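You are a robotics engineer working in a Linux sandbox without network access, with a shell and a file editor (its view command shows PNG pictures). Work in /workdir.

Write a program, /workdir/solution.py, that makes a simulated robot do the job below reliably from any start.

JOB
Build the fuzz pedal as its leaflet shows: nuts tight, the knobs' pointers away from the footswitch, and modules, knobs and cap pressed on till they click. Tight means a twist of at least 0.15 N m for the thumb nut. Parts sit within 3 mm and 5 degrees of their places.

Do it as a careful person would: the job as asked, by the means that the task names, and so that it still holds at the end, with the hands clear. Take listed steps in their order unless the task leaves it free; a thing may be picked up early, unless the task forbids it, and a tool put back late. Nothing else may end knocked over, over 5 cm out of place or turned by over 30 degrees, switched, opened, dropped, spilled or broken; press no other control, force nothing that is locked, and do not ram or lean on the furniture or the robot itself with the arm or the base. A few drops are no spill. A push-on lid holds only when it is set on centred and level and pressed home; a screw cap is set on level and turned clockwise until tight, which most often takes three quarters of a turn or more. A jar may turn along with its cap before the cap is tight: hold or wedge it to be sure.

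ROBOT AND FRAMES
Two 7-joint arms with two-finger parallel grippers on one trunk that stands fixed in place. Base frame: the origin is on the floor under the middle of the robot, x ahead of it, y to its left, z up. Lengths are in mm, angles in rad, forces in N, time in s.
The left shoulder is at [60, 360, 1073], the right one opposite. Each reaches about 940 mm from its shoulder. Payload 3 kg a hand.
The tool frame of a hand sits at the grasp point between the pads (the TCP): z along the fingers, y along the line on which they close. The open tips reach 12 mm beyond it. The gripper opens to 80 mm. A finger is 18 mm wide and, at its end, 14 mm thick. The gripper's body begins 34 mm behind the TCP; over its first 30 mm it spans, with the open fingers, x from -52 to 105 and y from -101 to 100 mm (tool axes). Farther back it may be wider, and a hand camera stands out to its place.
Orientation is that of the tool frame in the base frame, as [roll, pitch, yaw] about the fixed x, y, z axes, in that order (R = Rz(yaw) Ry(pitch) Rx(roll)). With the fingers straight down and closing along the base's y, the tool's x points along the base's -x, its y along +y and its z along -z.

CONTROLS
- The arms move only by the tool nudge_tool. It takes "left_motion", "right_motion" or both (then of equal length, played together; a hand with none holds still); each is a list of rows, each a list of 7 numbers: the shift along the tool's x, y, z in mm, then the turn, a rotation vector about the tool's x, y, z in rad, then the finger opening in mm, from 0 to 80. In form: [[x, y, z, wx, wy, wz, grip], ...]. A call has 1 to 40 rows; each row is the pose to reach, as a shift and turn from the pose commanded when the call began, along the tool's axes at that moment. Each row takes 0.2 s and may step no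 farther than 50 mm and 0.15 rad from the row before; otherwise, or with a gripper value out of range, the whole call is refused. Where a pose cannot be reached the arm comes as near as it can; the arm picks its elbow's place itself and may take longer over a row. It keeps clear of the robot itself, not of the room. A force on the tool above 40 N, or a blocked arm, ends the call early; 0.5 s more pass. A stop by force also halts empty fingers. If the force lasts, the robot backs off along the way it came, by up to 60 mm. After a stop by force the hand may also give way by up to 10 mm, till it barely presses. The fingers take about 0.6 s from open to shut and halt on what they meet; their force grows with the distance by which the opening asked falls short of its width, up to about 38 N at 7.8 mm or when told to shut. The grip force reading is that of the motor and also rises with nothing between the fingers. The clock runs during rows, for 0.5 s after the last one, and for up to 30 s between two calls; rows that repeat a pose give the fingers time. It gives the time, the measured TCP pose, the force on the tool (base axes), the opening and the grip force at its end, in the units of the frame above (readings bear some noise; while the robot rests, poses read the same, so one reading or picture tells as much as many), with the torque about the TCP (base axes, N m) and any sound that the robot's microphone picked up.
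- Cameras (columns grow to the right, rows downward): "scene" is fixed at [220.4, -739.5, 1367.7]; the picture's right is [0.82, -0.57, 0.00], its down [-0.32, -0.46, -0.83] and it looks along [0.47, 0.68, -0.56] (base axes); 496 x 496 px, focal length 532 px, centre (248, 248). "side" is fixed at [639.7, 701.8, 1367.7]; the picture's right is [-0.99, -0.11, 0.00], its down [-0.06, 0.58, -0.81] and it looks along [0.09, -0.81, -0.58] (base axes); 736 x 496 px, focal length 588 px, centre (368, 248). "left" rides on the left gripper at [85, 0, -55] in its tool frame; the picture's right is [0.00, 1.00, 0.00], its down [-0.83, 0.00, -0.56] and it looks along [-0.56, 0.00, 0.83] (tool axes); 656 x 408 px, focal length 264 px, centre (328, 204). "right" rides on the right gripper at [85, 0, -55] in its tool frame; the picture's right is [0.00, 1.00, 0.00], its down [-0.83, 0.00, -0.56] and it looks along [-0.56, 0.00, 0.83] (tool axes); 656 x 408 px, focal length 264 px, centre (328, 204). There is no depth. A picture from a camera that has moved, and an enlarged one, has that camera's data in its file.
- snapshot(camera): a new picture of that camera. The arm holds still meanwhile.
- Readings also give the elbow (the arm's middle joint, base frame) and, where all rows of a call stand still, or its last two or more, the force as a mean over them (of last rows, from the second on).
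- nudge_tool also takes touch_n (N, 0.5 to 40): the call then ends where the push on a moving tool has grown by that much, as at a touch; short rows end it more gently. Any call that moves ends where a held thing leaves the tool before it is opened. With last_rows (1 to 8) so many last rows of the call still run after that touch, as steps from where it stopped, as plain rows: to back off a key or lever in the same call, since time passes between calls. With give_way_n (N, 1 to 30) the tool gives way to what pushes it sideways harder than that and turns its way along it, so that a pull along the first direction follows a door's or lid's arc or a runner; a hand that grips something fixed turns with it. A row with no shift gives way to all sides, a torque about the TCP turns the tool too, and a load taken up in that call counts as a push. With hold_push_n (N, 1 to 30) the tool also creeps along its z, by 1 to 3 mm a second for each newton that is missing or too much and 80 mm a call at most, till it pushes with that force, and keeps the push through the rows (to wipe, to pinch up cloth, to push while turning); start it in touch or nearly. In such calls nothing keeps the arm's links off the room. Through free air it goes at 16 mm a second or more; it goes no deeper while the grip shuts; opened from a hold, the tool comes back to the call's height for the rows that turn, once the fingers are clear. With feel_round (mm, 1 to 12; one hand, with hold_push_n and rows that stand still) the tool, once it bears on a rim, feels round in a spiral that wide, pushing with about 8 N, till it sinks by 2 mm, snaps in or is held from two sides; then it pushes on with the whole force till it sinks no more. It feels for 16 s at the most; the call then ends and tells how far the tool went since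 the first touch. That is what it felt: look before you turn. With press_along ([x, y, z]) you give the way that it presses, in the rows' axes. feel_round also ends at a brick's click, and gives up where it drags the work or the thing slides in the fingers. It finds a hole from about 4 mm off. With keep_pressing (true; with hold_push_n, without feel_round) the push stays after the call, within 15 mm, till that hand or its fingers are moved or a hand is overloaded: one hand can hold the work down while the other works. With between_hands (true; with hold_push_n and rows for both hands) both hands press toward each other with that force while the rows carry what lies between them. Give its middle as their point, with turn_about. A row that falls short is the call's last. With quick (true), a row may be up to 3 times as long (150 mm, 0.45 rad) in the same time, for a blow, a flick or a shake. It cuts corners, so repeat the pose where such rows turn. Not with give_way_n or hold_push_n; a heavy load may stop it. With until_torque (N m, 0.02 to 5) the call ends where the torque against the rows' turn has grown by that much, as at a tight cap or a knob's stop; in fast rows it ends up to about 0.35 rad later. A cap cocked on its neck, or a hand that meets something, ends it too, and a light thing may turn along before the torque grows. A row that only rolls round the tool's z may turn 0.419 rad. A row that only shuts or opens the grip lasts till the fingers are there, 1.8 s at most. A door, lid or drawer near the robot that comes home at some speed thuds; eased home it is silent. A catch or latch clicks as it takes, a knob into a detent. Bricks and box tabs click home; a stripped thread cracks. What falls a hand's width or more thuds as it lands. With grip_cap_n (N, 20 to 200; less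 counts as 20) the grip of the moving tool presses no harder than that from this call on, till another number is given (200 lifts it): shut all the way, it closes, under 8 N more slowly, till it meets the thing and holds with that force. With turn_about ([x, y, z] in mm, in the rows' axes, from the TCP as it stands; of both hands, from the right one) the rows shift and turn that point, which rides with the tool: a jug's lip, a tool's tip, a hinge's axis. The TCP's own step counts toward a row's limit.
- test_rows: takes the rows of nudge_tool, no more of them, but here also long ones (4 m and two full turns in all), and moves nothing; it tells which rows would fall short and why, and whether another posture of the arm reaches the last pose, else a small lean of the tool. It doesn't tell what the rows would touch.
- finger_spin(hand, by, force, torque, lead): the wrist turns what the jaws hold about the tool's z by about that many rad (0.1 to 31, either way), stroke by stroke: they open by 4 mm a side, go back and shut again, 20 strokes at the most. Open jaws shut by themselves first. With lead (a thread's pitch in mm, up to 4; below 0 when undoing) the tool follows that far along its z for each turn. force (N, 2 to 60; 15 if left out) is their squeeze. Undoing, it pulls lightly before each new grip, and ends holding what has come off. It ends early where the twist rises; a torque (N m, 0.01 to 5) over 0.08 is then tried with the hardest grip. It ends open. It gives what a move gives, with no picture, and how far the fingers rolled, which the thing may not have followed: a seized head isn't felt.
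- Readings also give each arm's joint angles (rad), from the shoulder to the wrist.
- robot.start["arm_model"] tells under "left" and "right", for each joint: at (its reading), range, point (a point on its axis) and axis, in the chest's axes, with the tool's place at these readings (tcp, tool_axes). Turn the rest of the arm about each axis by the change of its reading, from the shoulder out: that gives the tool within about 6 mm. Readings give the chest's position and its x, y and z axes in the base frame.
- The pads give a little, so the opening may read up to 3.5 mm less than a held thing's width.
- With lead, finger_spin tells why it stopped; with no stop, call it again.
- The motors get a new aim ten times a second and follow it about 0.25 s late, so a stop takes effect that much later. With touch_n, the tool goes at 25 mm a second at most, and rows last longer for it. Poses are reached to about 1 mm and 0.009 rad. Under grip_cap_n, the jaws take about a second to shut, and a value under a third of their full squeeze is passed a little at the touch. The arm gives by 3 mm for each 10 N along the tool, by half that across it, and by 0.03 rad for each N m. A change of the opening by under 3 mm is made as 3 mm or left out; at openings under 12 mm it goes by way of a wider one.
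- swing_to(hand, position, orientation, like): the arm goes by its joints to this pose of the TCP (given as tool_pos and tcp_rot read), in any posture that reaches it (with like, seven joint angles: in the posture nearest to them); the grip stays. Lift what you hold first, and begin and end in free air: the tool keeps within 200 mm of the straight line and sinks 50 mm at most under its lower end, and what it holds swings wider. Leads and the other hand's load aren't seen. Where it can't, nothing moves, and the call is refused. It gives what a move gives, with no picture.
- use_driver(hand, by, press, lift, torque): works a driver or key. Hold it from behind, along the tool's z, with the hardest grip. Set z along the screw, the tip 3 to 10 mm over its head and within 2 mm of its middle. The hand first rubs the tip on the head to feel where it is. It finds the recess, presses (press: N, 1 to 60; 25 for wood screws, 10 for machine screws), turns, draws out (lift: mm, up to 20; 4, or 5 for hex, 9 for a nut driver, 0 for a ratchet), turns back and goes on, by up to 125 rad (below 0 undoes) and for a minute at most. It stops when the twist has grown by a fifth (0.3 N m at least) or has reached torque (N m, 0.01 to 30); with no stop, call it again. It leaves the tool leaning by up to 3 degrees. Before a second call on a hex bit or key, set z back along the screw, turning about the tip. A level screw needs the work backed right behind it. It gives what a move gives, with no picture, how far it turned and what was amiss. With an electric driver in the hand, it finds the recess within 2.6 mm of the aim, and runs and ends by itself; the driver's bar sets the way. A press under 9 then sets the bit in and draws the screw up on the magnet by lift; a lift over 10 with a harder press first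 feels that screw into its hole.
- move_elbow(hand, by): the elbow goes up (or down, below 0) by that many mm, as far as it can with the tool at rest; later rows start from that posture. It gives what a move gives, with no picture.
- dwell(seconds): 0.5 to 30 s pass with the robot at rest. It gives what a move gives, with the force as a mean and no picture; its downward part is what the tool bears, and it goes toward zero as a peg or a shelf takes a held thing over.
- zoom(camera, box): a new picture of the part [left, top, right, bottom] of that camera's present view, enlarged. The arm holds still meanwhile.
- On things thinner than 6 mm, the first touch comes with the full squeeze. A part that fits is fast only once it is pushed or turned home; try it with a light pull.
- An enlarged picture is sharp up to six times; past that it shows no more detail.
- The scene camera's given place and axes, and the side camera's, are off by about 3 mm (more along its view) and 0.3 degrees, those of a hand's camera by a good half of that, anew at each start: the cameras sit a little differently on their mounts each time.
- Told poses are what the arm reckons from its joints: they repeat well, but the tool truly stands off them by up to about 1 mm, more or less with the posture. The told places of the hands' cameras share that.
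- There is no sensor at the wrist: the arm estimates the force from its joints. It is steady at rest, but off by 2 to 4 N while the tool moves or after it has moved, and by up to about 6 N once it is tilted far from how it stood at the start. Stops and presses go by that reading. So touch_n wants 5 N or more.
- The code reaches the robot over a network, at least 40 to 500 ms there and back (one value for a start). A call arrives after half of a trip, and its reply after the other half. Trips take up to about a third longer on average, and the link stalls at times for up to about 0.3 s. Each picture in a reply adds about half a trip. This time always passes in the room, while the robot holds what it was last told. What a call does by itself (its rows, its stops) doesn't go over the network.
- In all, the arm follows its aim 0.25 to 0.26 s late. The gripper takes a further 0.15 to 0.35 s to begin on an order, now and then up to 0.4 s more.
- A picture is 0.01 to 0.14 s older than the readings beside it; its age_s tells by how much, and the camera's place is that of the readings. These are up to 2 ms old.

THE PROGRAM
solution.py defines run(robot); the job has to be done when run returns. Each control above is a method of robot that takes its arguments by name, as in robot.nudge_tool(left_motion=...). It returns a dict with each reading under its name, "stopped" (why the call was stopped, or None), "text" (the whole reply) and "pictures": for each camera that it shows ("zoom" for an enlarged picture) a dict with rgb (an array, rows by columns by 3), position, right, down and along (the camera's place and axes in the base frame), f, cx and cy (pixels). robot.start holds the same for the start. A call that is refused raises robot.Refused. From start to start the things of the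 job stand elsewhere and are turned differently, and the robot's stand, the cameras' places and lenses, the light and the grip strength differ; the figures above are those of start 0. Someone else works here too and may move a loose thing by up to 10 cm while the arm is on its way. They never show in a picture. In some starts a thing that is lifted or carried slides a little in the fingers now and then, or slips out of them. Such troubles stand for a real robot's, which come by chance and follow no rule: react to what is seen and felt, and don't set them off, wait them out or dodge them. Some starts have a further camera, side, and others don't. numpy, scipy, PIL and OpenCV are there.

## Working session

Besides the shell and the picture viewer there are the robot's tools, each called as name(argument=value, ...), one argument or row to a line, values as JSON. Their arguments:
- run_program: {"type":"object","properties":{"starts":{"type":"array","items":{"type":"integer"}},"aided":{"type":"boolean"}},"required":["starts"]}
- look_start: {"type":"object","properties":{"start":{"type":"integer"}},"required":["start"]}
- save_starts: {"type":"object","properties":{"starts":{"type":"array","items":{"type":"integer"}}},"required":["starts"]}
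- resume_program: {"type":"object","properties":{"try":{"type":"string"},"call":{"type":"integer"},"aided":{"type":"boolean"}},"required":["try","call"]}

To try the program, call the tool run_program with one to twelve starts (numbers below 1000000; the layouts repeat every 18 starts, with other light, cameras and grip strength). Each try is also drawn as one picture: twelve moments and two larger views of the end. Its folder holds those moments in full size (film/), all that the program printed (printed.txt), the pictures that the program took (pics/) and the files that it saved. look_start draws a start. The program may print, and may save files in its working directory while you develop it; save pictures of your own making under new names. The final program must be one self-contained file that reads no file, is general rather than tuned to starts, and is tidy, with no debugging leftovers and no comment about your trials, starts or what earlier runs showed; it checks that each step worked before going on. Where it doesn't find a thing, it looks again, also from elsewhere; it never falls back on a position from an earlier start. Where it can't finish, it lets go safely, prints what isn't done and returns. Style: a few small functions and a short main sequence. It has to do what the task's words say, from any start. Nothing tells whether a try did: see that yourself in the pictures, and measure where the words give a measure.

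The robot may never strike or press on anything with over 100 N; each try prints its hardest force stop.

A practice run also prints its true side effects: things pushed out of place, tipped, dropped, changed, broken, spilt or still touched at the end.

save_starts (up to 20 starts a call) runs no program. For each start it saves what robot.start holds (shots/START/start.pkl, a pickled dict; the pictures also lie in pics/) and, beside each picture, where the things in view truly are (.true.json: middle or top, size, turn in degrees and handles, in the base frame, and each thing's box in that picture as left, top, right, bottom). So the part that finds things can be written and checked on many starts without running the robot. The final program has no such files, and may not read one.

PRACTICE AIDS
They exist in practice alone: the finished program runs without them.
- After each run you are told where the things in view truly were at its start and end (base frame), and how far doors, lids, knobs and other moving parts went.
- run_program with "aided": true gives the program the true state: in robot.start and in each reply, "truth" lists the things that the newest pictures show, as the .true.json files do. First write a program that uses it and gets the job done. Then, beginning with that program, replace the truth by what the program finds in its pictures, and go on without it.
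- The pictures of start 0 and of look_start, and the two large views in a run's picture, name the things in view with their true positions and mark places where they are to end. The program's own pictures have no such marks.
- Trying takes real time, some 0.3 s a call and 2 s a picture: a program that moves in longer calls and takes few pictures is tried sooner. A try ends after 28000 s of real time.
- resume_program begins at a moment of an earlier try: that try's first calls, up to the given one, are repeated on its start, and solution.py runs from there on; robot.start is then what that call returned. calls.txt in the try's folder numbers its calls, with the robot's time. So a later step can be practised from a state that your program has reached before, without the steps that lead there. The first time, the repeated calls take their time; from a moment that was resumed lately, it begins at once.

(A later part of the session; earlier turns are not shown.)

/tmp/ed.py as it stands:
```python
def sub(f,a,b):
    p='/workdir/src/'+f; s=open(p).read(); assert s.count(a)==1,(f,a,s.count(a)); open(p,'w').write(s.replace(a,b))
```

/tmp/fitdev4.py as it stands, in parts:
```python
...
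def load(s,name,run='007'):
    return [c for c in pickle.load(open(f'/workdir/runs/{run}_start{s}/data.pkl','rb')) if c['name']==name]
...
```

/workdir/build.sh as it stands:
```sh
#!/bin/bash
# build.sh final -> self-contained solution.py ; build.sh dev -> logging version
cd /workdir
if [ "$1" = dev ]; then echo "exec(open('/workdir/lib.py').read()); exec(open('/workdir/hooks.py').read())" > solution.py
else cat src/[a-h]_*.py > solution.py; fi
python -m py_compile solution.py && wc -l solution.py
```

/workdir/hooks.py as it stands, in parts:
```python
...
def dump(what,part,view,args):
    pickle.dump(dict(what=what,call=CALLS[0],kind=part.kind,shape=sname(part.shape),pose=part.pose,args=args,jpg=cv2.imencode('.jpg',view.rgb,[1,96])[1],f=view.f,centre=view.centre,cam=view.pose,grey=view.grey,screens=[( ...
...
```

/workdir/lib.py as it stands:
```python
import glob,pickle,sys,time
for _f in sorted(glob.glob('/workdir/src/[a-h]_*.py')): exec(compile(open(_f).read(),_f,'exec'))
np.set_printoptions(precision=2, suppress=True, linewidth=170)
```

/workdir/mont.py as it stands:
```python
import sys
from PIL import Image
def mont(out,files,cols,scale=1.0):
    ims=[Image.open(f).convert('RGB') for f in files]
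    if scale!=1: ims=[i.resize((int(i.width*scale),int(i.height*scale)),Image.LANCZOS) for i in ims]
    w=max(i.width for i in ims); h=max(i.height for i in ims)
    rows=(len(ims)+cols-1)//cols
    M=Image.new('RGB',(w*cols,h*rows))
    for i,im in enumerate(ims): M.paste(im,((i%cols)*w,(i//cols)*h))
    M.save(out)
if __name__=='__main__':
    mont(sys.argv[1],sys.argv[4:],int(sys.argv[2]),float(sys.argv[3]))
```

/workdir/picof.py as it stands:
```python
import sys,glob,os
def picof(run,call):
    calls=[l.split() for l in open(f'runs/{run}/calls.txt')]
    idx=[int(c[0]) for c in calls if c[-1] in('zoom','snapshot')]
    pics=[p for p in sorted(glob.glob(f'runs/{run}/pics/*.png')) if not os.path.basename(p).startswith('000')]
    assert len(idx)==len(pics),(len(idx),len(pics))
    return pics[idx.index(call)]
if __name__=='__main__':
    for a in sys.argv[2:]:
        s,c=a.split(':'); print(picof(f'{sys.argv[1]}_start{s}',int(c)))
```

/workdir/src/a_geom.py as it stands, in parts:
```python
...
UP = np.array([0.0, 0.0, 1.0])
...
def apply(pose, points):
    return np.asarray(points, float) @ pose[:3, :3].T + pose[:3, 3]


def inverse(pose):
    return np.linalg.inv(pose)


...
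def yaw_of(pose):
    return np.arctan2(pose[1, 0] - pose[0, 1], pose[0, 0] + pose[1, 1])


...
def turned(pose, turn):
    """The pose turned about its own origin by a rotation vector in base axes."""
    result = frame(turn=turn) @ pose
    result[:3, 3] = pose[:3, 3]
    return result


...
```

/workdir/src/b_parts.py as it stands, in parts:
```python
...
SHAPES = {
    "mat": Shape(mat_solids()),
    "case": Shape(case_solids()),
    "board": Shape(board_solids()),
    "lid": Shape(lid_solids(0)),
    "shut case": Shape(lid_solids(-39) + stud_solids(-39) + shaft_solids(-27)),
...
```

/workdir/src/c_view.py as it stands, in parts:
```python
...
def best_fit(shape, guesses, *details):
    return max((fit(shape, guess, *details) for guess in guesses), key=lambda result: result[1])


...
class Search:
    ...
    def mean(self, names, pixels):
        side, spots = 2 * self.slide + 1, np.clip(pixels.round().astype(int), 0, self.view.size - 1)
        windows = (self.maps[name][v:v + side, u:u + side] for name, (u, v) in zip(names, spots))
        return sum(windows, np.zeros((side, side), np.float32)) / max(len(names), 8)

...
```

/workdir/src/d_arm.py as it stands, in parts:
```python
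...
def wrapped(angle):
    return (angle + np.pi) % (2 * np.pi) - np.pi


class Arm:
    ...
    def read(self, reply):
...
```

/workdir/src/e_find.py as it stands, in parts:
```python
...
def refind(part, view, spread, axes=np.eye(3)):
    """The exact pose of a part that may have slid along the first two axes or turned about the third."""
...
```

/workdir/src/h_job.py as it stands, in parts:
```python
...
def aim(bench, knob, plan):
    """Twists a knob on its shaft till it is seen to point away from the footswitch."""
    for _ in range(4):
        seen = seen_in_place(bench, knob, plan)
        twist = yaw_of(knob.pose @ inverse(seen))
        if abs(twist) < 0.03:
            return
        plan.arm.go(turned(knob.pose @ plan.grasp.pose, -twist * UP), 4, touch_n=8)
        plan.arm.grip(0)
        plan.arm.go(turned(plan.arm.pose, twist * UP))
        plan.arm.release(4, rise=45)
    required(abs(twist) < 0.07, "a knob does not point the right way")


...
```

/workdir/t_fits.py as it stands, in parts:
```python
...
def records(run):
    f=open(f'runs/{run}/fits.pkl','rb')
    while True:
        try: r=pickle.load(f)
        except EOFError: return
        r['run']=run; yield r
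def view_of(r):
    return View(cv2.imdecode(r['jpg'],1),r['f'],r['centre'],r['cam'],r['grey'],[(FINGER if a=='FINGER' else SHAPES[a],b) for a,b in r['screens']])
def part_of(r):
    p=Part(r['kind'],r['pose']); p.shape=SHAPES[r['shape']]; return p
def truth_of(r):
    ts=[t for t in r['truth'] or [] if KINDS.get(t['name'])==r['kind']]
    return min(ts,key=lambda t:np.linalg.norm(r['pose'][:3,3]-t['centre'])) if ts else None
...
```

View /workdir/v/a.jpg

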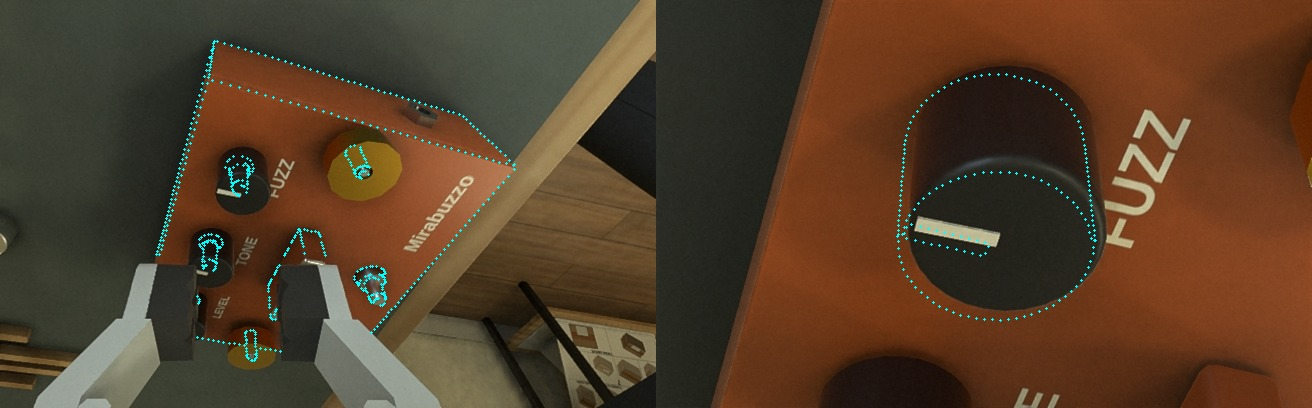

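```bash
cd /workdir && ls runs/*/fits.pkl | tail -40 | tr '\n' ' '; sed -n 1,40p t_fits.py; grep -h "refind knob\|refind shut" runs/069_start27/log.txt | tail -22 | cut -c1-220
```

```text
runs/045_start57/fits.pkl runs/046_start57/fits.pkl runs/047_start57/fits.pkl runs/048_start20/fits.pkl runs/048_start26/fits.pkl runs/049_start26/fits.pkl runs/051_start76/fits.pkl runs/052_start76/fits.pkl runs/059_start61/fits.pkl runs/059_start63/fits.pkl runs/059_start66/fits.pkl runs/059_start72/fits.pkl runs/059_start74/fits.pkl runs/059_start75/fits.pkl runs/060_start66/fits.pkl runs/060_start72/fits.pkl runs/063_start94/fits.pkl runs/065_start7001/fits.pkl runs/066_start7001/fits.pkl runs/067_start7001/fits.pkl runs/068_start18/fits.pkl runs/068_start19/fits.pkl runs/068_start20/fits.pkl runs/068_start21/fits.pkl runs/068_start22/fits.pkl runs/068_start23/fits.pkl runs/068_start24/fits.pkl runs/068_start25/fits.pkl runs/069_start19/fits.pkl runs/069_start25/fits.pkl runs/069_start26/fits.pkl runs/069_start27/fits.pkl runs/069_start28/fits.pkl runs/069_start29/fits.pkl runs/069_start30/fits.pkl runs/069_start31/fits.pkl runs/069_start32/fits.pkl runs/069_start33/fits.pkl runs/069_start34/fits.pkl runs/069_start35/fits.pkl exec(open('/workdir/lib.py').read())
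import os
KINDS={'nine volt battery':'battery','circuit board':'board','pedal lid':'lid','red clipping module':'red','yellow clipping module':'yellow','thumb nut':'nut','pedal knob':'knob','footswitch cap':'cap','pedal board':'mat','pedal case':'case'}
def records(run):
    f=open(f'runs/{run}/fits.pkl','rb')
    while True:
        try: r=pickle.load(f)
        except EOFError: return
        r['run']=run; yield r
def view_of(r):
    return View(cv2.imdecode(r['jpg'],1),r['f'],r['centre'],r['cam'],r['grey'],[(FINGER if a=='FINGER' else SHAPES[a],b) for a,b in r['screens']])
def part_of(r):
    p=Part(r['kind'],r['pose']); p.shape=SHAPES[r['shape']]; return p
def truth_of(r):
    ts=[t for t in r['truth'] or [] if KINDS.get(t['name'])==r['kind']]
    return min(ts,key=lambda t:np.linalg.norm(r['pose'][:3,3]-t['centre'])) if ts else None
def err(r,pose):
    t=truth_of(r); mid=apply(pose,SHAPES[r['kind']].middle)
    return np.r_[(mid-t['centre'])[:2],np.degrees(wrapped(yaw_of(pose)-np.radians(t['yaw']+90)))]
[577 1142s]   refind knob m 0.92/1 [728.99  39.6  813.25] yaw -1.6 lean 0.7 d [ 0.02 -0.    0.01] [0.  0.5 0.1] | T [ 0.1 -0.4 -1.5] yaw -1 tilt 1
[578 1142s]   refind shut case m 0.82/2 [687.58  -1.49 786.98] yaw -1.6 lean 0.1 d [ 0.01 -0.29 -0.01] [ 0.  -0.  -0.2] | T [ -0.4  -0.5 -19.8] yaw -2 tilt 0
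[585 1159s]   refind shut case m 0.66/2 [687.87  -1.11 787.12] yaw -1.7 lean 0.1 d [0.28 0.37 0.14] [-0.  -0.  -0.1] | T [ -0.1  -0.1 -19.6] yaw -2 tilt 0
[586 1159s]   refind knob m 0.89/2 [728.72  39.44 791.29] yaw -1.5 lean 1.4 d [-0.57 -0.22 -0.82] [-0.2 -1.3  0.3] | T [-0.5 -0.5 -1.4] yaw -1 tilt 0
[595 1174s]   refind knob m 0.84/2 [ 619.41 -217.99  746.42] yaw 63.2 lean 1.0 d [-0.08  0.33  0.01] [-0.9 -0.5 -0.1] | T [-0.6  0.2 -1.3] yaw 63 tilt 0
[598 1179s]   refind knob m 0.95/1 [728.23  -3.04 819.03] yaw -2.0 lean 0.3 d [ 0.04 -0.03 -0.01] [-0.1  0.2 -0.2] | T [ 0.3 -0.  -1.7] yaw -2 tilt 1
[599 1179s]   refind shut case m 0.71/2 [688.24  -1.04 787.06] yaw -1.6 lean 0.1 d [ 0.38  0.07 -0.05] [ 0.  -0.   0.1] | T [  0.2  -0.1 -19.7] yaw -2 tilt 0
[602 1182s]   refind knob m 0.95/1 [728.46  -2.03 813.21] yaw -1.7 lean 0.3 d [ 0.01  0.01 -0.01] [ 0.   0.1 -0.2] | T [ 0.5 -0.  -1.5] yaw -2 tilt 1
[603 1182s]   refind shut case m 0.81/2 [688.08  -1.16 787.07] yaw -1.8 lean 0.1 d [-0.16 -0.11  0.  ] [ 0.  -0.  -0.1] | T [  0.1  -0.2 -19.7] yaw -2 tilt 0
[610 1199s]   refind shut case m 0.78/2 [688.38  -1.74 787.17] yaw -1.7 lean 0.1 d [ 0.3  -0.58  0.1 ] [-0.  -0.   0.1] | T [  0.4  -1.7 -19.6] yaw -2 tilt 0
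[611 1199s]   refind knob m 0.91/1 [728.24  -2.73 792.08] yaw -2.2 lean 1.5 d [-0.22 -0.02 -0.13] [ 1.4 -0.6 -0.5] | T [ 0.1 -0.9 -0.6] yaw -3 tilt 0
[636 1239s]   refind knob m 0.94/1 [ 692.32 -405.79  746.78] yaw -22.4 lean 0.3 d [0.   0.03 0.01] [-0.1  0.2  0. ] | T [-0.7  0.3 -0.9] yaw -22 tilt 0
[639 1244s]   refind knob m 0.97/1 [726.64 -45.01 817.4 ] yaw -1.6 lean 0.4 d [-0.02  0.08  0.01] [ 0.4  0.1 -0.1] | T [-0.3 -0.1 -1.3] yaw -1 tilt 0
[640 1244s]   refind shut case m 0.65/2 [688.36  -1.51 787.03] yaw -1.4 lean 0.1 d [-0.02  0.23 -0.14] [ 0.  -0.   0.3] | T [  0.4  -1.5 -19.7] yaw -2 tilt 0
[643 1248s]   refind knob m 0.96/1 [726.33 -44.17 812.94] yaw -1.5 lean 0.3 d [-0.04 -0.04 -0.01] [-0.   0.1  0. ] | T [-0.6 -0.1 -1.8] yaw -1 tilt 0
[644 1248s]   refind shut case m 0.72/2 [688.31  -1.32 787.01] yaw -1.3 lean 0.1 d [-0.05  0.19 -0.02] [-0.  -0.   0.1] | T [  0.3  -1.3 -19.7] yaw -2 tilt 0
[652 1269s]   refind shut case m 0.75/2 [688.13  -1.2  786.94] yaw -1.1 lean 0.1 d [-0.18  0.12 -0.07] [-0.   0.   0.2] | T [ -0.9  -1.2 -19.8] yaw -1 tilt 0
[653 1269s]   refind knob m 0.93/1 [727.26 -44.12 791.73] yaw -0.5 lean 0.9 d [-0.03 -0.3  -0.29] [0.9 0.2 0.6] | T [-0.7 -0.2 -1. ] yaw -1 tilt 0
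[698 1339s]   refind shut case m 0.57/2 [689.23  -0.88 787.06] yaw -1.3 lean 0.1 d [ 1.07 -0.07  0.06] [-0.   0.  -0.1] | T [  0.2  -0.9 -19.7] yaw -1 tilt 0
[702 1343s]   refind shut case m 0.68/2 [689.82  -1.32 787.09] yaw -1.6 lean 0.1 d [ 0.59 -0.45  0.04] [-0.   0.  -0.2] | T [  0.8  -1.3 -19.7] yaw -1 tilt 0
[711 1366s]   refind shut case m 0.72/2 [688.19  -1.15 787.15] yaw -1.3 lean 0.1 d [-1.62  0.17  0.06] [-0.   0.   0.3] | T [ -0.8  -1.2 -19.6] yaw -1 tilt 0
[721 1387s]   refind shut case m 0.68/2 [806.89 -65.08 786.9 ] yaw -0.1 lean 0.2 d [-0.98 -0.1   0.3 ] [ 0. -0.  0.] | T [ -0.1  -1.1 -19.9] yaw 0 tilt 0
```

```bash
cd /workdir && cat > t_b4.py <<'EOF'
exec(open('t_fits.py').read())
import glob
rows=[]
for f in sorted(glob.glob('runs/0[3-6]*/fits.pkl')):
    run=f.split('/')[1]; prev=None
    try: R=list(records(run))
    except Exception as e: continue
    for r in R:
        if r['what']=='refind' and r['kind']=='knob' and r['args'][0][0]==2 and r['truth']:
            T={t['name']:t for t in r['truth']}; t=truth_of(r)
            if not t or 'pedal lid' not in T or np.linalg.norm(t['centre']-apply(r['pose'],SHAPES['knob'].middle))>5: continue
            v=view_of(r); p=part_of(r); S=r['args'][0]
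            try: s=refind(p,v,S)
            except Trouble: continue
            b,m=best_fit(p.shape,[turned(s,a*UP) for a in (0,-.2,.2,-.1,.1)],[v],S,1.5)
            d=lambda a:np.degrees(wrapped(a)); ty=np.radians(t['yaw']+90); ly=np.radians(T['pedal lid']['yaw']+90); by=np.radians(T['circuit board']['yaw']+90) if 'circuit board' in T else np.nan
            rows.append((run,r['call'],d(yaw_of(r['pose'])-ly),d(yaw_of(s)-ty),d(yaw_of(b)-ty),d(ty-ly),d(by-ly),d(yaw_of(s@inverse(r['pose']))),m))
pickle.dump(rows,open('/tmp/b4.pkl','wb'))
A=np.array([r[2:] for r in rows]); print(len(A)); np.set_printoptions(precision=2,suppress=True)
for n,c in zip(['pedal err','knob err','knob err best','true twist','board-lid','measured twist','match'],A.T): print(n,np.nanpercentile(c,[0,5,25,50,75,95,100]))
for r in rows:
    if abs(r[2])>1.3 or abs(r[3])>1.5 or abs(r[5])>2.2: print(r[:2],np.array(r[2:]))
EOF
python t_b4.py
```

```text
140
pedal err [-1.11 -0.61 -0.21  0.1   0.34  0.62  0.81]
knob err [-1.52 -0.82 -0.44 -0.01  0.34  0.81  1.68]
knob err best [-2.1  -1.55 -0.57 -0.02  0.57  1.23  2.97]
true twist [-14.  -3.  -1.   0.   1.   2.   6.]
board-lid [-1. -1.  0.  0.  0.  1.  1.]
measured twist [-15.71  -2.06  -0.78  -0.17   0.61   1.82   4.88]
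match [0.86 0.89 0.92 0.94 0.96 0.98 0.98]
('038_start36', 499) [ 0.41 -0.48 -0.45  3.    1.    2.11  0.93]
('038_start50', 404) [ 0.09 -1.04 -0.95  6.    1.    4.88  0.97]
('039_start39', 423) [ 0.33 -0.58 -1.55  3.    0.    2.09  0.97]
('039_start39', 487) [-0.35  0.81 -0.05 -3.   -1.   -1.84  0.95]
('039_start44', 368) [-0.46  0.02 -1.84 -4.    0.   -3.52  0.95]
('039_start44', 473) [-0.5  -1.49 -1.79  4.    0.    3.01  0.96]
('039_start45', 456) [-0.43  0.68  0.6  -3.   -1.   -1.89  0.94]
('039_start45', 527) [-0.02  1.67  2.35 -5.    0.   -3.31  0.92]
('039_start47', 295) [ 0.17  0.61  0.42 -3.    0.   -2.57  0.86]
('039_start48', 479) [  0.39  -1.33  -2.1  -14.     1.   -15.71   0.94]
('039_start48', 487) [ 0.4  -1.52 -1.64  1.    1.   -0.93  0.93]
('043_start61', 494) [-0.11  1.68  2.97 -2.    0.   -0.21  0.93]
('044_start20', 545) [ 0.44  1.05  1.04 -3.    0.   -2.4   0.95]
('059_start75', 492) [ -0.14   0.01   0.13 -13.     0.   -12.85   0.92]
('060_start66', 519) [-0.34  0.35 -0.68 -4.    0.   -3.31  0.88]
('060_start72', 522) [ 0.2  -0.77 -0.56  5.    1.    4.03  0.96]
```

```bash
cd /workdir && python - <<'EOF'
import pickle
R=pickle.load(open('/tmp/b4.pkl','rb'))
for a,b in zip(R,R[1:]):
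    if a[0]==b[0] and b[1]-a[1]<14: print(a[0],a[1],'meas %.1f true %.0f -> meas %.1f true %.0f'%(a[7],a[5],b[7],b[5]))
import numpy as np
print(np.mean([abs(r[7])>1.15 for r in R]),np.mean([abs(r[7])>1.72 for r in R]))
EOF
```

```text
038_start36 499 meas 2.1 true 3 -> meas 0.2 true 1
038_start49 327 meas -1.0 true -1 -> meas 0.7 true 1
038_start50 327 meas -1.8 true -2 -> meas -0.5 true 0
038_start50 404 meas 4.9 true 6 -> meas -0.4 true 0
038_start52 415 meas -1.4 true -1 -> meas 0.1 true 1
039_start37 321 meas 1.6 true 2 -> meas -0.7 true -1
039_start39 423 meas 2.1 true 3 -> meas -0.2 true 1
039_start39 487 meas -1.8 true -3 -> meas 0.0 true -1
039_start42 354 meas 2.2 true 2 -> meas 0.7 true 1
039_start43 508 meas -1.8 true -2 -> meas 0.2 true 1
039_start44 368 meas -3.5 true -4 -> meas 1.8 true 1
039_start44 376 meas 1.8 true 1 -> meas -0.0 true -1
039_start44 473 meas 3.0 true 4 -> meas -0.1 true 0
039_start45 527 meas -3.3 true -5 -> meas -1.3 true -1
039_start47 295 meas -2.6 true -3 -> meas 0.5 true 1
039_start48 479 meas -15.7 true -14 -> meas -0.9 true 1
039_start53 444 meas -1.7 true -2 -> meas 0.2 true 0
043_start61 459 meas 1.6 true 2 -> meas -0.7 true 0
043_start61 537 meas -1.3 true 0 -> meas 0.3 true 1
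044_start20 545 meas -2.4 true -3 -> meas -0.7 true -2
044_start20 553 meas -0.7 true -2 -> meas 0.5 true -1
059_start75 492 meas -12.9 true -13 -> meas 0.7 true 1
059_start75 528 meas -1.8 true -2 -> meas -0.6 true -1
060_start66 519 meas -3.3 true -4 -> meas -0.6 true -1
060_start72 522 meas 4.0 true 5 -> meas 0.1 true 0
069_start29 793 meas -1.9 true -2 -> meas -0.2 true -1
069_start34 609 meas -1.8 true -2 -> meas -0.5 true 0
0.3 0.17857142857142858
```

```bash
cd /workdir && python - <<'EOF'
exec(open('/tmp/ed.py').read())
sub('h_job.py','if abs(twist) < 0.03:','if abs(twist) < 0.02:')
EOF
./build.sh final && awk 'length>120{print FILENAME": "FNR": "length}' solution.py; cp solution.py solution_071.py; ls -ld --time-style=full-iso runs/070_start96 runs/070_start107
```

```text
1645 solution.py
drwxr-xr-x 4 agent agent 4096 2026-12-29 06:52:14.721274855 +0000 runs/070_start107
drwxr-xr-x 4 agent agent 4096 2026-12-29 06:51:48.561273899 +0000 runs/070_start96
```

run_program(
  starts=[108,109,110,111,112,113,116,134,152,117,135,119],
)

```text
start 108: the program ran to its end; ended at 1004 s after 487 calls; force stops 0; side effects: none; picture: runs/071_start108/film.png
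truly, at the start (base frame, mm): nine volt battery middle [709.0, 253.0, 757.0], turned 131.0 degrees; circuit board middle [882.0, 210.0, 774.0], turned 150.0 degrees; pedal lid middle [879.0, -303.0, 765.0], turned 85.0 degrees; red clipping module middle [639.0, 119.0, 754.0], turned -80.0 degrees; yellow clipping module middle [719.0, -164.0, 754.0], turned 115.0 degrees; thumb nut middle [609.0, -64.0, 754.0], turned -122.0 degrees; thumb nut middle [705.0, -345.0, 754.0], turned -27.0 degrees; pedal knob middle [633.0, -171.0, 756.0], turned -54.0 degrees; pedal knob middle [773.0, -227.0, 756.0], turned 81.0 degrees; pedal knob middle [737.0, -481.0, 756.0], turned -42.0 degrees; footswitch cap middle [621.0, -1.0, 754.0], turned 114.0 degrees; pedal board middle [753.0, -114.0, 748.0], turned -90.0 degrees; pedal case middle [808.0, -114.0, 776.0], turned -90.0 degrees
truly, at the end (base frame, mm): nine volt battery middle [777.0, -77.0, 763.0], turned -90.0 degrees; circuit board middle [809.0, -114.0, 782.0], turned -90.0 degrees; pedal lid middle [807.0, -114.0, 798.0], turned -90.0 degrees; red clipping module middle [823.0, -93.0, 771.0], turned 91.0 degrees; yellow clipping module middle [824.0, -135.0, 771.0], turned -90.0 degrees; thumb nut middle [809.0, -175.0, 797.0], turned -131.0 degrees; thumb nut middle [809.0, -54.0, 797.0], turned -23.0 degrees; pedal knob middle [847.0, -72.0, 801.0], turned -89.0 degrees; pedal knob middle [848.0, -114.0, 801.0], turned -90.0 degrees; pedal knob middle [848.0, -156.0, 801.0], turned -89.0 degrees; footswitch cap middle [771.0, -114.0, 801.0], turned 114.0 degrees

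start 109: the program ran to its end; ended at 1007 s after 544 calls; force stops 0; side effects: none; picture: runs/071_start109/film.png
truly, at the start (base frame, mm): nine volt battery middle [652.0, 292.0, 757.0], turned -128.0 degrees; circuit board middle [812.0, 211.0, 778.0], turned 107.0 degrees; pedal lid middle [854.0, -290.0, 767.0], turned -91.0 degrees; red clipping module middle [606.0, 246.0, 754.0], turned -172.0 degrees; yellow clipping module middle [699.0, -183.0, 754.0], turned -77.0 degrees; thumb nut middle [605.0, -15.0, 754.0], turned -54.0 degrees; thumb nut middle [619.0, -246.0, 754.0], turned -98.0 degrees; pedal knob middle [796.0, -165.0, 756.0], turned 73.0 degrees; pedal knob middle [618.0, -207.0, 756.0], turned -15.0 degrees; pedal knob middle [777.0, -423.0, 756.0], turned 122.0 degrees; footswitch cap middle [723.0, -317.0, 754.0], turned -147.0 degrees; pedal board middle [753.0, -64.0, 748.0], turned -90.0 degrees; pedal case middle [808.0, -64.0, 776.0], turned -90.0 degrees
truly, at the end (base frame, mm): nine volt battery middle [777.0, -27.0, 763.0], turned -90.0 degrees; circuit board middle [809.0, -64.0, 782.0], turned -90.0 degrees; pedal lid middle [807.0, -64.0, 798.0], turned -90.0 degrees; red clipping module middle [823.0, -43.0, 771.0], turned 90.0 degrees; yellow clipping module middle [823.0, -85.0, 771.0], turned -90.0 degrees; thumb nut middle [809.0, -125.0, 797.0], turned -104.0 degrees; thumb nut middle [809.0, -4.0, 797.0], turned -92.0 degrees; pedal knob middle [847.0, -106.0, 801.0], turned -89.0 degrees; pedal knob middle [847.0, -64.0, 801.0], turned -90.0 degrees; pedal knob middle [847.0, -22.0, 801.0], turned -91.0 degrees; footswitch cap middle [770.0, -64.0, 801.0], turned -127.0 degrees

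start 110: the program ran to its end; ended at 1243 s after 599 calls; force stops 0; side effects: none; picture: runs/071_start110/film.png
truly, at the start (base frame, mm): nine volt battery middle [641.0, 305.0, 757.0], turned 154.0 degrees; circuit board middle [788.0, 346.0, 770.0], turned 110.0 degrees; pedal lid middle [823.0, -259.0, 767.0], turned -90.0 degrees; red clipping module middle [635.0, 156.0, 754.0], turned -32.0 degrees; yellow clipping module middle [751.0, 203.0, 754.0], turned 68.0 degrees; thumb nut middle [684.0, -250.0, 754.0], turned 94.0 degrees; thumb nut middle [620.0, -59.0, 754.0], turned 123.0 degrees; pedal knob middle [610.0, -124.0, 756.0], turned -173.0 degrees; pedal knob middle [719.0, -140.0, 756.0], turned 163.0 degrees; pedal knob middle [734.0, -379.0, 756.0], turned -146.0 degrees; footswitch cap middle [612.0, -351.0, 754.0], turned -56.0 degrees; pedal board middle [753.0, -14.0, 748.0], turned -90.0 degrees; pedal case middle [808.0, -14.0, 776.0], turned -90.0 degrees
truly, at the end (base frame, mm): nine volt battery middle [777.0, 23.0, 763.0], turned -90.0 degrees; circuit board middle [809.0, -15.0, 782.0], turned -90.0 degrees; pedal lid middle [807.0, -14.0, 798.0], turned -90.0 degrees; red clipping module middle [823.0, 6.0, 771.0], turned -90.0 degrees; yellow clipping module middle [823.0, -36.0, 771.0], turned -90.0 degrees; thumb nut middle [809.0, 46.0, 797.0], turned 84.0 degrees; thumb nut middle [809.0, -75.0, 797.0], turned 115.0 degrees; pedal knob middle [847.0, -15.0, 801.0], turned -90.0 degrees; pedal knob middle [847.0, -57.0, 801.0], turned -90.0 degrees; pedal knob middle [848.0, 27.0, 801.0], turned -89.0 degrees; footswitch cap middle [770.0, -15.0, 801.0], turned -29.0 degrees

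start 111: the program ran to its end; ended at 1105 s after 535 calls; force stops 1, the hardest at 40 N; side effects: none; picture: runs/071_start111/film.png
truly, at the start (base frame, mm): nine volt battery middle [698.0, 376.0, 757.0], turned -147.0 degrees; circuit board middle [854.0, 343.0, 775.0], turned -135.0 degrees; pedal lid middle [817.0, -184.0, 767.0], turned 37.0 degrees; red clipping module middle [630.0, 139.0, 754.0], turned 81.0 degrees; yellow clipping module middle [727.0, 262.0, 754.0], turned 64.0 degrees; thumb nut middle [711.0, -30.0, 754.0], turned 177.0 degrees; thumb nut middle [612.0, -92.0, 754.0], turned 177.0 degrees; pedal knob middle [619.0, -160.0, 756.0], turned 163.0 degrees; pedal knob middle [643.0, -196.0, 756.0], turned 103.0 degrees; pedal knob middle [642.0, -288.0, 756.0], turned 94.0 degrees; footswitch cap middle [611.0, -7.0, 754.0], turned -132.0 degrees; pedal board middle [753.0, 36.0, 748.0], turned -90.0 degrees; pedal case middle [808.0, 36.0, 776.0], turned -90.0 degrees
truly, at the end (base frame, mm): nine volt battery middle [778.0, 72.0, 763.0], turned -90.0 degrees; circuit board middle [809.0, 35.0, 782.0], turned -90.0 degrees; pedal lid middle [808.0, 35.0, 798.0], turned -90.0 degrees; red clipping module middle [824.0, 56.0, 771.0], turned -90.0 degrees; yellow clipping module middle [824.0, 14.0, 771.0], turned 90.0 degrees; thumb nut middle [809.0, -26.0, 797.0], turned -163.0 degrees; thumb nut middle [810.0, 95.0, 797.0], turned 173.0 degrees; pedal knob middle [848.0, 77.0, 801.0], turned -90.0 degrees; pedal knob middle [848.0, 35.0, 801.0], turned -89.0 degrees; pedal knob middle [848.0, -7.0, 801.0], turned -90.0 degrees; footswitch cap middle [771.0, 35.0, 801.0], turned 152.0 degrees

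start 112: the program ran to its end; ended at 1000 s after 531 calls; force stops 0; side effects: none; picture: runs/071_start112/film.png
truly, at the start (base frame, mm): nine volt battery middle [663.0, 370.0, 757.0], turned -69.0 degrees; circuit board middle [889.0, 325.0, 777.0], turned 168.0 degrees; pedal lid middle [820.0, -181.0, 767.0], turned -176.0 degrees; red clipping module middle [643.0, -52.0, 754.0], turned 169.0 degrees; yellow clipping module middle [658.0, -134.0, 754.0], turned -37.0 degrees; thumb nut middle [735.0, 270.0, 754.0], turned 115.0 degrees; thumb nut middle [816.0, 180.0, 754.0], turned -120.0 degrees; pedal knob middle [782.0, -69.0, 756.0], turned 160.0 degrees; pedal knob middle [724.0, -74.0, 756.0], turned 162.0 degrees; pedal knob middle [739.0, -283.0, 756.0], turned 15.0 degrees; footswitch cap middle [615.0, 62.0, 754.0], turned 93.0 degrees; pedal board middle [753.0, 36.0, 748.0], turned -90.0 degrees
truly, at the end (base frame, mm): nine volt battery middle [775.0, 72.0, 763.0], turned -90.0 degrees; circuit board middle [808.0, 35.0, 782.0], turned -90.0 degrees; pedal lid middle [806.0, 36.0, 798.0], turned -90.0 degrees; red clipping module middle [822.0, 56.0, 771.0], turned -90.0 degrees; yellow clipping module middle [822.0, 14.0, 771.0], turned -90.0 degrees; thumb nut middle [808.0, 95.0, 797.0], turned 79.0 degrees; thumb nut middle [808.0, -26.0, 797.0], turned -172.0 degrees; pedal knob middle [846.0, 35.0, 801.0], turned -91.0 degrees; pedal knob middle [846.0, -7.0, 801.0], turned -91.0 degrees; pedal knob middle [846.0, 77.0, 801.0], turned -91.0 degrees; footswitch cap middle [769.0, 36.0, 801.0], turned 59.0 degrees

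start 113: the program ran to its end; ended at 997 s after 522 calls; force stops 2, the hardest at 40 N; side effects: none; picture: runs/071_start113/film.png
truly, at the start (base frame, mm): nine volt battery middle [707.0, 377.0, 753.0], turned -5.0 degrees; circuit board middle [785.0, 242.0, 778.0], turned -134.0 degrees; pedal lid middle [823.0, -259.0, 767.0], turned -90.0 degrees; red clipping module middle [603.0, 215.0, 754.0], turned 91.0 degrees; yellow clipping module middle [664.0, -39.0, 754.0], turned -38.0 degrees; thumb nut middle [619.0, -76.0, 754.0], turned -50.0 degrees; thumb nut middle [634.0, 5.0, 754.0], turned -178.0 degrees; pedal knob middle [734.0, -249.0, 756.0], turned 3.0 degrees; pedal knob middle [740.0, -189.0, 756.0], turned 7.0 degrees; pedal knob middle [663.0, -382.0, 756.0], turned 83.0 degrees; footswitch cap middle [765.0, -123.0, 754.0], turned -44.0 degrees; pedal board middle [753.0, -14.0, 748.0], turned -90.0 degrees; pedal case middle [808.0, -14.0, 776.0], turned -90.0 degrees
truly, at the end (base frame, mm): nine volt battery middle [776.0, 23.0, 763.0], turned -90.0 degrees; circuit board middle [808.0, -14.0, 782.0], turned -90.0 degrees; pedal lid middle [806.0, -14.0, 798.0], turned -90.0 degrees; red clipping module middle [822.0, 7.0, 771.0], turned 91.0 degrees; yellow clipping module middle [822.0, -35.0, 771.0], turned -90.0 degrees; thumb nut middle [808.0, -75.0, 797.0], turned -73.0 degrees; thumb nut middle [808.0, 46.0, 797.0], turned 159.0 degrees; pedal knob middle [846.0, 28.0, 801.0], turned -90.0 degrees; pedal knob middle [846.0, -56.0, 801.0], turned -92.0 degrees; pedal knob middle [846.0, -14.0, 801.0], turned -91.0 degrees; footswitch cap middle [769.0, -14.0, 801.0], turned -17.0 degrees

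start 116: the program ran to its end; ended at 1001 s after 534 calls; force stops 2, the hardest at 40 N; side effects: none; picture: runs/071_start116/film.png
truly, at the start (base frame, mm): nine volt battery middle [652.0, 439.0, 757.0], turned -86.0 degrees; circuit board middle [763.0, 397.0, 770.0], turned -39.0 degrees; pedal lid middle [803.0, -165.0, 767.0], turned -59.0 degrees; red clipping module middle [630.0, 33.0, 754.0], turned -73.0 degrees; yellow clipping module middle [696.0, 33.0, 754.0], turned -115.0 degrees; thumb nut middle [847.0, 231.0, 754.0], turned -39.0 degrees; thumb nut middle [609.0, 176.0, 754.0], turned -1.0 degrees; pedal knob middle [610.0, -149.0, 756.0], turned 158.0 degrees; pedal knob middle [641.0, -83.0, 756.0], turned 70.0 degrees; pedal knob middle [695.0, -296.0, 751.0], turned 38.0 degrees; footswitch cap middle [689.0, -30.0, 754.0], turned -22.0 degrees; pedal board middle [753.0, 86.0, 748.0], turned -90.0 degrees; pedal case middle [808.0, 86.0, 776.0], turned -90.0 degrees
truly, at the end (base frame, mm): nine volt battery middle [778.0, 124.0, 763.0], turned -90.0 degrees; circuit board middle [809.0, 86.0, 782.0], turned -90.0 degrees; pedal lid middle [807.0, 86.0, 798.0], turned -90.0 degrees; red clipping module middle [823.0, 107.0, 771.0], turned 90.0 degrees; yellow clipping module middle [824.0, 65.0, 771.0], turned -91.0 degrees; thumb nut middle [809.0, 26.0, 797.0], turned -104.0 degrees; thumb nut middle [810.0, 147.0, 797.0], turned -37.0 degrees; pedal knob middle [847.0, 128.0, 801.0], turned -91.0 degrees; pedal knob middle [848.0, 44.0, 801.0], turned -91.0 degrees; pedal knob middle [847.0, 86.0, 801.0], turned -88.0 degrees; footswitch cap middle [770.0, 86.0, 801.0], turned -25.0 degrees

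start 134: the program ran to its end; ended at 1430 s after 615 calls; force stops 0; side effects: none; picture: runs/071_start134/film.png
truly, at the start (base frame, mm): nine volt battery middle [652.0, 439.0, 757.0], turned -86.0 degrees; circuit board middle [763.0, 397.0, 770.0], turned -39.0 degrees; pedal lid middle [803.0, -165.0, 767.0], turned -59.0 degrees; red clipping module middle [630.0, 33.0, 754.0], turned -73.0 degrees; yellow clipping module middle [696.0, 33.0, 754.0], turned -115.0 degrees; thumb nut middle [847.0, 231.0, 754.0], turned -39.0 degrees; thumb nut middle [609.0, 176.0, 754.0], turned -1.0 degrees; pedal knob middle [610.0, -149.0, 756.0], turned 158.0 degrees; pedal knob middle [641.0, -83.0, 756.0], turned 70.0 degrees; pedal knob middle [695.0, -296.0, 751.0], turned 38.0 degrees; footswitch cap middle [689.0, -30.0, 754.0], turned -22.0 degrees; pedal board middle [753.0, 86.0, 748.0], turned -90.0 degrees; pedal case middle [808.0, 86.0, 776.0], turned -90.0 degrees
truly, at the end (base frame, mm): nine volt battery middle [659.0, 51.0, 763.0], turned -92.0 degrees; circuit board middle [689.0, 13.0, 782.0], turned -91.0 degrees; pedal lid middle [687.0, 13.0, 798.0], turned -92.0 degrees; red clipping module middle [704.0, 33.0, 771.0], turned -91.0 degrees; yellow clipping module middle [703.0, -9.0, 771.0], turned 89.0 degrees; thumb nut middle [688.0, -48.0, 797.0], turned -106.0 degrees; thumb nut middle [692.0, 73.0, 797.0], turned -50.0 degrees; pedal knob middle [729.0, 54.0, 801.0], turned -91.0 degrees; pedal knob middle [728.0, 12.0, 801.0], turned -92.0 degrees; pedal knob middle [701.0, -145.0, 757.0], turned 16.0 degrees; footswitch cap middle [602.0, -111.0, 754.0], turned -80.0 degrees
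Stopped: no way to take the knob. Not done: knob, cap

start 152: the program ran to its end; ended at 1716 s after 749 calls; force stops 3, the hardest at 44 N; side effects: none; picture: runs/071_start152/film.png
truly, at the start (base frame, mm): nine volt battery middle [652.0, 439.0, 757.0], turned -86.0 degrees; circuit board middle [763.0, 397.0, 770.0], turned -39.0 degrees; pedal lid middle [803.0, -165.0, 767.0], turned -59.0 degrees; red clipping module middle [630.0, 33.0, 754.0], turned -73.0 degrees; yellow clipping module middle [696.0, 33.0, 754.0], turned -115.0 degrees; thumb nut middle [847.0, 231.0, 754.0], turned -39.0 degrees; thumb nut middle [609.0, 176.0, 754.0], turned -1.0 degrees; pedal knob middle [610.0, -149.0, 756.0], turned 158.0 degrees; pedal knob middle [641.0, -83.0, 756.0], turned 70.0 degrees; pedal knob middle [695.0, -296.0, 751.0], turned 38.0 degrees; footswitch cap middle [689.0, -30.0, 754.0], turned -22.0 degrees; pedal board middle [753.0, 86.0, 748.0], turned -90.0 degrees
truly, at the end (base frame, mm): nine volt battery middle [777.0, 124.0, 763.0], turned -90.0 degrees; circuit board middle [808.0, 85.0, 782.0], turned -91.0 degrees; pedal lid middle [807.0, 86.0, 798.0], turned -90.0 degrees; red clipping module middle [823.0, 106.0, 771.0], turned 89.0 degrees; yellow clipping module middle [823.0, 64.0, 771.0], turned 89.0 degrees; thumb nut middle [809.0, 25.0, 797.0], turned -103.0 degrees; thumb nut middle [810.0, 146.0, 797.0], turned -40.0 degrees; pedal knob middle [847.0, 126.0, 801.0], turned -90.0 degrees; pedal knob middle [847.0, 42.0, 801.0], turned -90.0 degrees; pedal knob middle [847.0, 84.0, 801.0], turned -89.0 degrees; footswitch cap middle [770.0, 85.0, 801.0], turned -95.0 degrees

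start 117: the program ran to its end; ended at 1165 s after 591 calls; force stops 0; side effects: none; picture: runs/071_start117/film.png
truly, at the start (base frame, mm): nine volt battery middle [661.0, 270.0, 757.0], turned 98.0 degrees; circuit board middle [780.0, 296.0, 770.0], turned 13.0 degrees; pedal lid middle [823.0, -309.0, 767.0], turned -90.0 degrees; red clipping module middle [854.0, 97.0, 754.0], turned 66.0 degrees; yellow clipping module middle [635.0, -108.0, 754.0], turned -20.0 degrees; thumb nut middle [600.0, 272.0, 754.0], turned -46.0 degrees; thumb nut middle [759.0, -207.0, 754.0], turned -98.0 degrees; pedal knob middle [687.0, -193.0, 756.0], turned -53.0 degrees; pedal knob middle [620.0, -218.0, 756.0], turned -27.0 degrees; pedal knob middle [697.0, -453.0, 749.0], turned 180.0 degrees; footswitch cap middle [842.0, 42.0, 754.0], turned 5.0 degrees; pedal board middle [753.0, -64.0, 748.0], turned -90.0 degrees; pedal case middle [808.0, -64.0, 776.0], turned -90.0 degrees
truly, at the end (base frame, mm): nine volt battery middle [777.0, -28.0, 763.0], turned -90.0 degrees; circuit board middle [809.0, -66.0, 782.0], turned -90.0 degrees; pedal lid middle [808.0, -65.0, 798.0], turned -90.0 degrees; red clipping module middle [824.0, -45.0, 771.0], turned -90.0 degrees; yellow clipping module middle [824.0, -87.0, 771.0], turned -90.0 degrees; thumb nut middle [809.0, -126.0, 797.0], turned -100.0 degrees; thumb nut middle [809.0, -5.0, 797.0], turned -111.0 degrees; pedal knob middle [847.0, -24.0, 801.0], turned -89.0 degrees; pedal knob middle [848.0, -66.0, 801.0], turned -91.0 degrees; pedal knob middle [848.0, -108.0, 801.0], turned -90.0 degrees; footswitch cap middle [771.0, -66.0, 801.0], turned -112.0 degrees

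start 135: the program ran to its end; ended at 1301 s after 693 calls; force stops 2, the hardest at 41 N; side effects: none; picture: runs/071_start135/film.png
truly, at the start (base frame, mm): nine volt battery middle [661.0, 270.0, 757.0], turned 98.0 degrees; circuit board middle [780.0, 296.0, 770.0], turned 13.0 degrees; pedal lid middle [823.0, -309.0, 767.0], turned -90.0 degrees; red clipping module middle [854.0, 97.0, 754.0], turned 66.0 degrees; yellow clipping module middle [635.0, -108.0, 754.0], turned -20.0 degrees; thumb nut middle [600.0, 272.0, 754.0], turned -46.0 degrees; thumb nut middle [759.0, -207.0, 754.0], turned -98.0 degrees; pedal knob middle [687.0, -193.0, 756.0], turned -53.0 degrees; pedal knob middle [620.0, -218.0, 756.0], turned -27.0 degrees; pedal knob middle [697.0, -453.0, 749.0], turned 180.0 degrees; footswitch cap middle [842.0, 42.0, 754.0], turned 5.0 degrees; pedal board middle [753.0, -64.0, 748.0], turned -90.0 degrees; pedal case middle [808.0, -64.0, 776.0], turned -90.0 degrees
truly, at the end (base frame, mm): nine volt battery middle [777.0, -24.0, 763.0], turned -90.0 degrees; circuit board middle [808.0, -64.0, 782.0], turned -90.0 degrees; pedal lid middle [807.0, -63.0, 798.0], turned -90.0 degrees; red clipping module middle [823.0, -43.0, 771.0], turned 90.0 degrees; yellow clipping module middle [823.0, -85.0, 771.0], turned 90.0 degrees; thumb nut middle [808.0, -124.0, 797.0], turned -113.0 degrees; thumb nut middle [809.0, -3.0, 797.0], turned -115.0 degrees; pedal knob middle [847.0, -22.0, 801.0], turned -90.0 degrees; pedal knob middle [847.0, -64.0, 801.0], turned -90.0 degrees; pedal knob middle [847.0, -106.0, 801.0], turned -92.0 degrees; footswitch cap middle [770.0, -64.0, 801.0], turned -17.0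 degrees

start 119: the program ran to its end; ended at 905 s after 465 calls; force stops 0; side effects: none; picture: runs/071_start119/film.png
truly, at the start (base frame, mm): nine volt battery middle [818.0, 388.0, 757.0], turned 32.0 degrees; circuit board middle [825.0, 281.0, 778.0], turned -90.0 degrees; pedal lid middle [755.0, -180.0, 766.0], turned 7.0 degrees; red clipping module middle [637.0, 33.0, 754.0], turned -66.0 degrees; yellow clipping module middle [745.0, 267.0, 754.0], turned -160.0 degrees; thumb nut middle [614.0, 127.0, 754.0], turned -69.0 degrees; thumb nut middle [617.0, 327.0, 754.0], turned -45.0 degrees; pedal knob middle [650.0, -152.0, 756.0], turned 94.0 degrees; pedal knob middle [609.0, -24.0, 756.0], turned -147.0 degrees; pedal knob middle [693.0, -306.0, 756.0], turned -37.0 degrees; footswitch cap middle [659.0, -81.0, 754.0], turned 95.0 degrees; pedal board middle [753.0, 36.0, 748.0], turned -90.0 degrees; pedal case middle [808.0, 36.0, 776.0], turned -90.0 degrees
truly, at the end (base frame, mm): nine volt battery middle [776.0, 73.0, 763.0], turned -90.0 degrees; circuit board middle [809.0, 36.0, 782.0], turned -90.0 degrees; pedal lid middle [806.0, 36.0, 798.0], turned -90.0 degrees; red clipping module middle [823.0, 57.0, 771.0], turned 90.0 degrees; yellow clipping module middle [823.0, 15.0, 771.0], turned -90.0 degrees; thumb nut middle [808.0, 96.0, 797.0], turned -110.0 degrees; thumb nut middle [808.0, -25.0, 797.0], turned -95.0 degrees; pedal knob middle [847.0, -6.0, 801.0], turned -91.0 degrees; pedal knob middle [847.0, 78.0, 801.0], turned -90.0 degrees; pedal knob middle [847.0, 36.0, 801.0], turned -89.0 degrees; footswitch cap middle [770.0, 36.0, 801.0], turned 93.0 degrees
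```

```bash
cd /workdir; grep -n snapshot runs/071_start134/calls.txt | cut -d: -f2 | tr '\n' ';'; echo; awk '$1>=455' runs/071_start134/calls.txt | awk '{printf "%s:%s:%s ",$1,int($2),substr($4,1,2)}'
```

```text
4 8.2 s snapshot;12 17.5 s snapshot;28 67.9 s snapshot;34 73.8 s snapshot;202 387.4 s snapshot;208 393.5 s snapshot;516 1033.6 s snapshot;522 1039.6 s snapshot;536 1112.5 s snapshot;542 1118.5 s snapshot;556 1192.5 s snapshot;562 1198.4 s snapshot;576 1271.4 s snapshot;582 1277.3 s snapshot;596 1351.7 s snapshot;602 1357.6 s snapshot;
455:925:nu 456:926:nu 457:928:nu 458:929:nu 459:934:nu 460:936:nu 461:936:zo 462:938:nu 463:940:nu 464:940:zo 465:941:nu 466:943:nu 467:945:nu 468:945:zo 469:947:nu 470:952:nu 471:952:zo 472:952:zo 473:954:nu 474:956:nu 475:956:zo 476:956:zo 477:958:nu 478:964:nu 479:968:nu 480:969:nu 481:971:nu 482:973:nu 483:973:zo 484:974:zo 485:977:nu 486:979:nu 487:980:nu 488:981:nu 489:984:nu 490:985:nu 491:985:zo 492:986:zo 493:987:nu 494:991:nu 495:995:nu 496:996:nu 497:997:zo 498:1003:nu 499:1003:zo 500:1005:nu 501:1007:nu 502:1007:zo 503:1009:nu 504:1011:nu 505:1012:nu 506:1013:zo 507:1015:nu 508:1017:nu 509:1018:nu 510:1020:nu 511:1022:nu 512:1023:nu 513:1025:nu 514:1030:nu 515:1033:nu 516:1033:sn 517:1033:zo 518:1034:zo 519:1034:zo 520:1034:zo 521:1039:nu 522:1039:sn 523:1039:zo 524:1040:zo 525:1040:zo 526:1040:zo 527:1075:nu 528:1080:nu 529:1082:nu 530:1082:zo 531:1098:nu 532:1099:zo 533:1107:nu 534:1108:nu 535:1112:nu 536:1112:sn 537:1112:zo 538:1113:zo 539:1113:zo 540:1113:zo 541:1118:nu 542:1118:sn 543:1118:zo 544:1118:zo 545:1119:zo 546:1119:zo 547:1154:nu 548:1158:nu 549:1161:nu 550:1161:zo 551:1178:nu 552:1178:zo 553:1187:nu 554:1188:nu 555:1192:nu 556:1192:sn 557:1192:zo 558:1192:zo 559:1193:zo 560:1193:zo 561:1198:nu 562:1198:sn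 563:1198:zo 564:1198:zo 565:1199:zo 566:1199:zo 567:1234:nu 568:1238:nu 569:1240:nu 570:1241:zo 571:1257:nu 572:1257:zo 573:1265:nu 574:1267:nu 575:1271:nu 576:1271:sn 577:1271:zo 578:1271:zo 579:1272:zo 580:1272:zo 581:1277:nu 582:1277:sn 583:1277:zo 584:1277:zo 585:1278:zo 586:1278:zo 587:1313:nu 588:1317:nu 589:1319:nu 590:1319:zo 591:1336:nu 592:1337:zo 593:1346:nu 594:1347:nu 595:1351:nu 596:1351:sn 597:1351:zo 598:1352:zo 599:1352:zo 600:1352:zo 601:1357:nu 602:1357:sn 603:1357:zo 604:1358:zo 605:1358:zo 606:1358:zo 607:1393:nu 608:1398:nu 609:1400:nu 610:1400:zo 611:1418:nu 612:1418:zo 613:1426:nu 614:1427:nu 615:1430:nu 
```

```bash
cd /workdir && python mont.py v/a.jpg 4 0.6 $(python picof.py 071 134:499 134:502 134:506 134:516 134:530 134:532 134:550 134:552)
```

```text
(no output)
```

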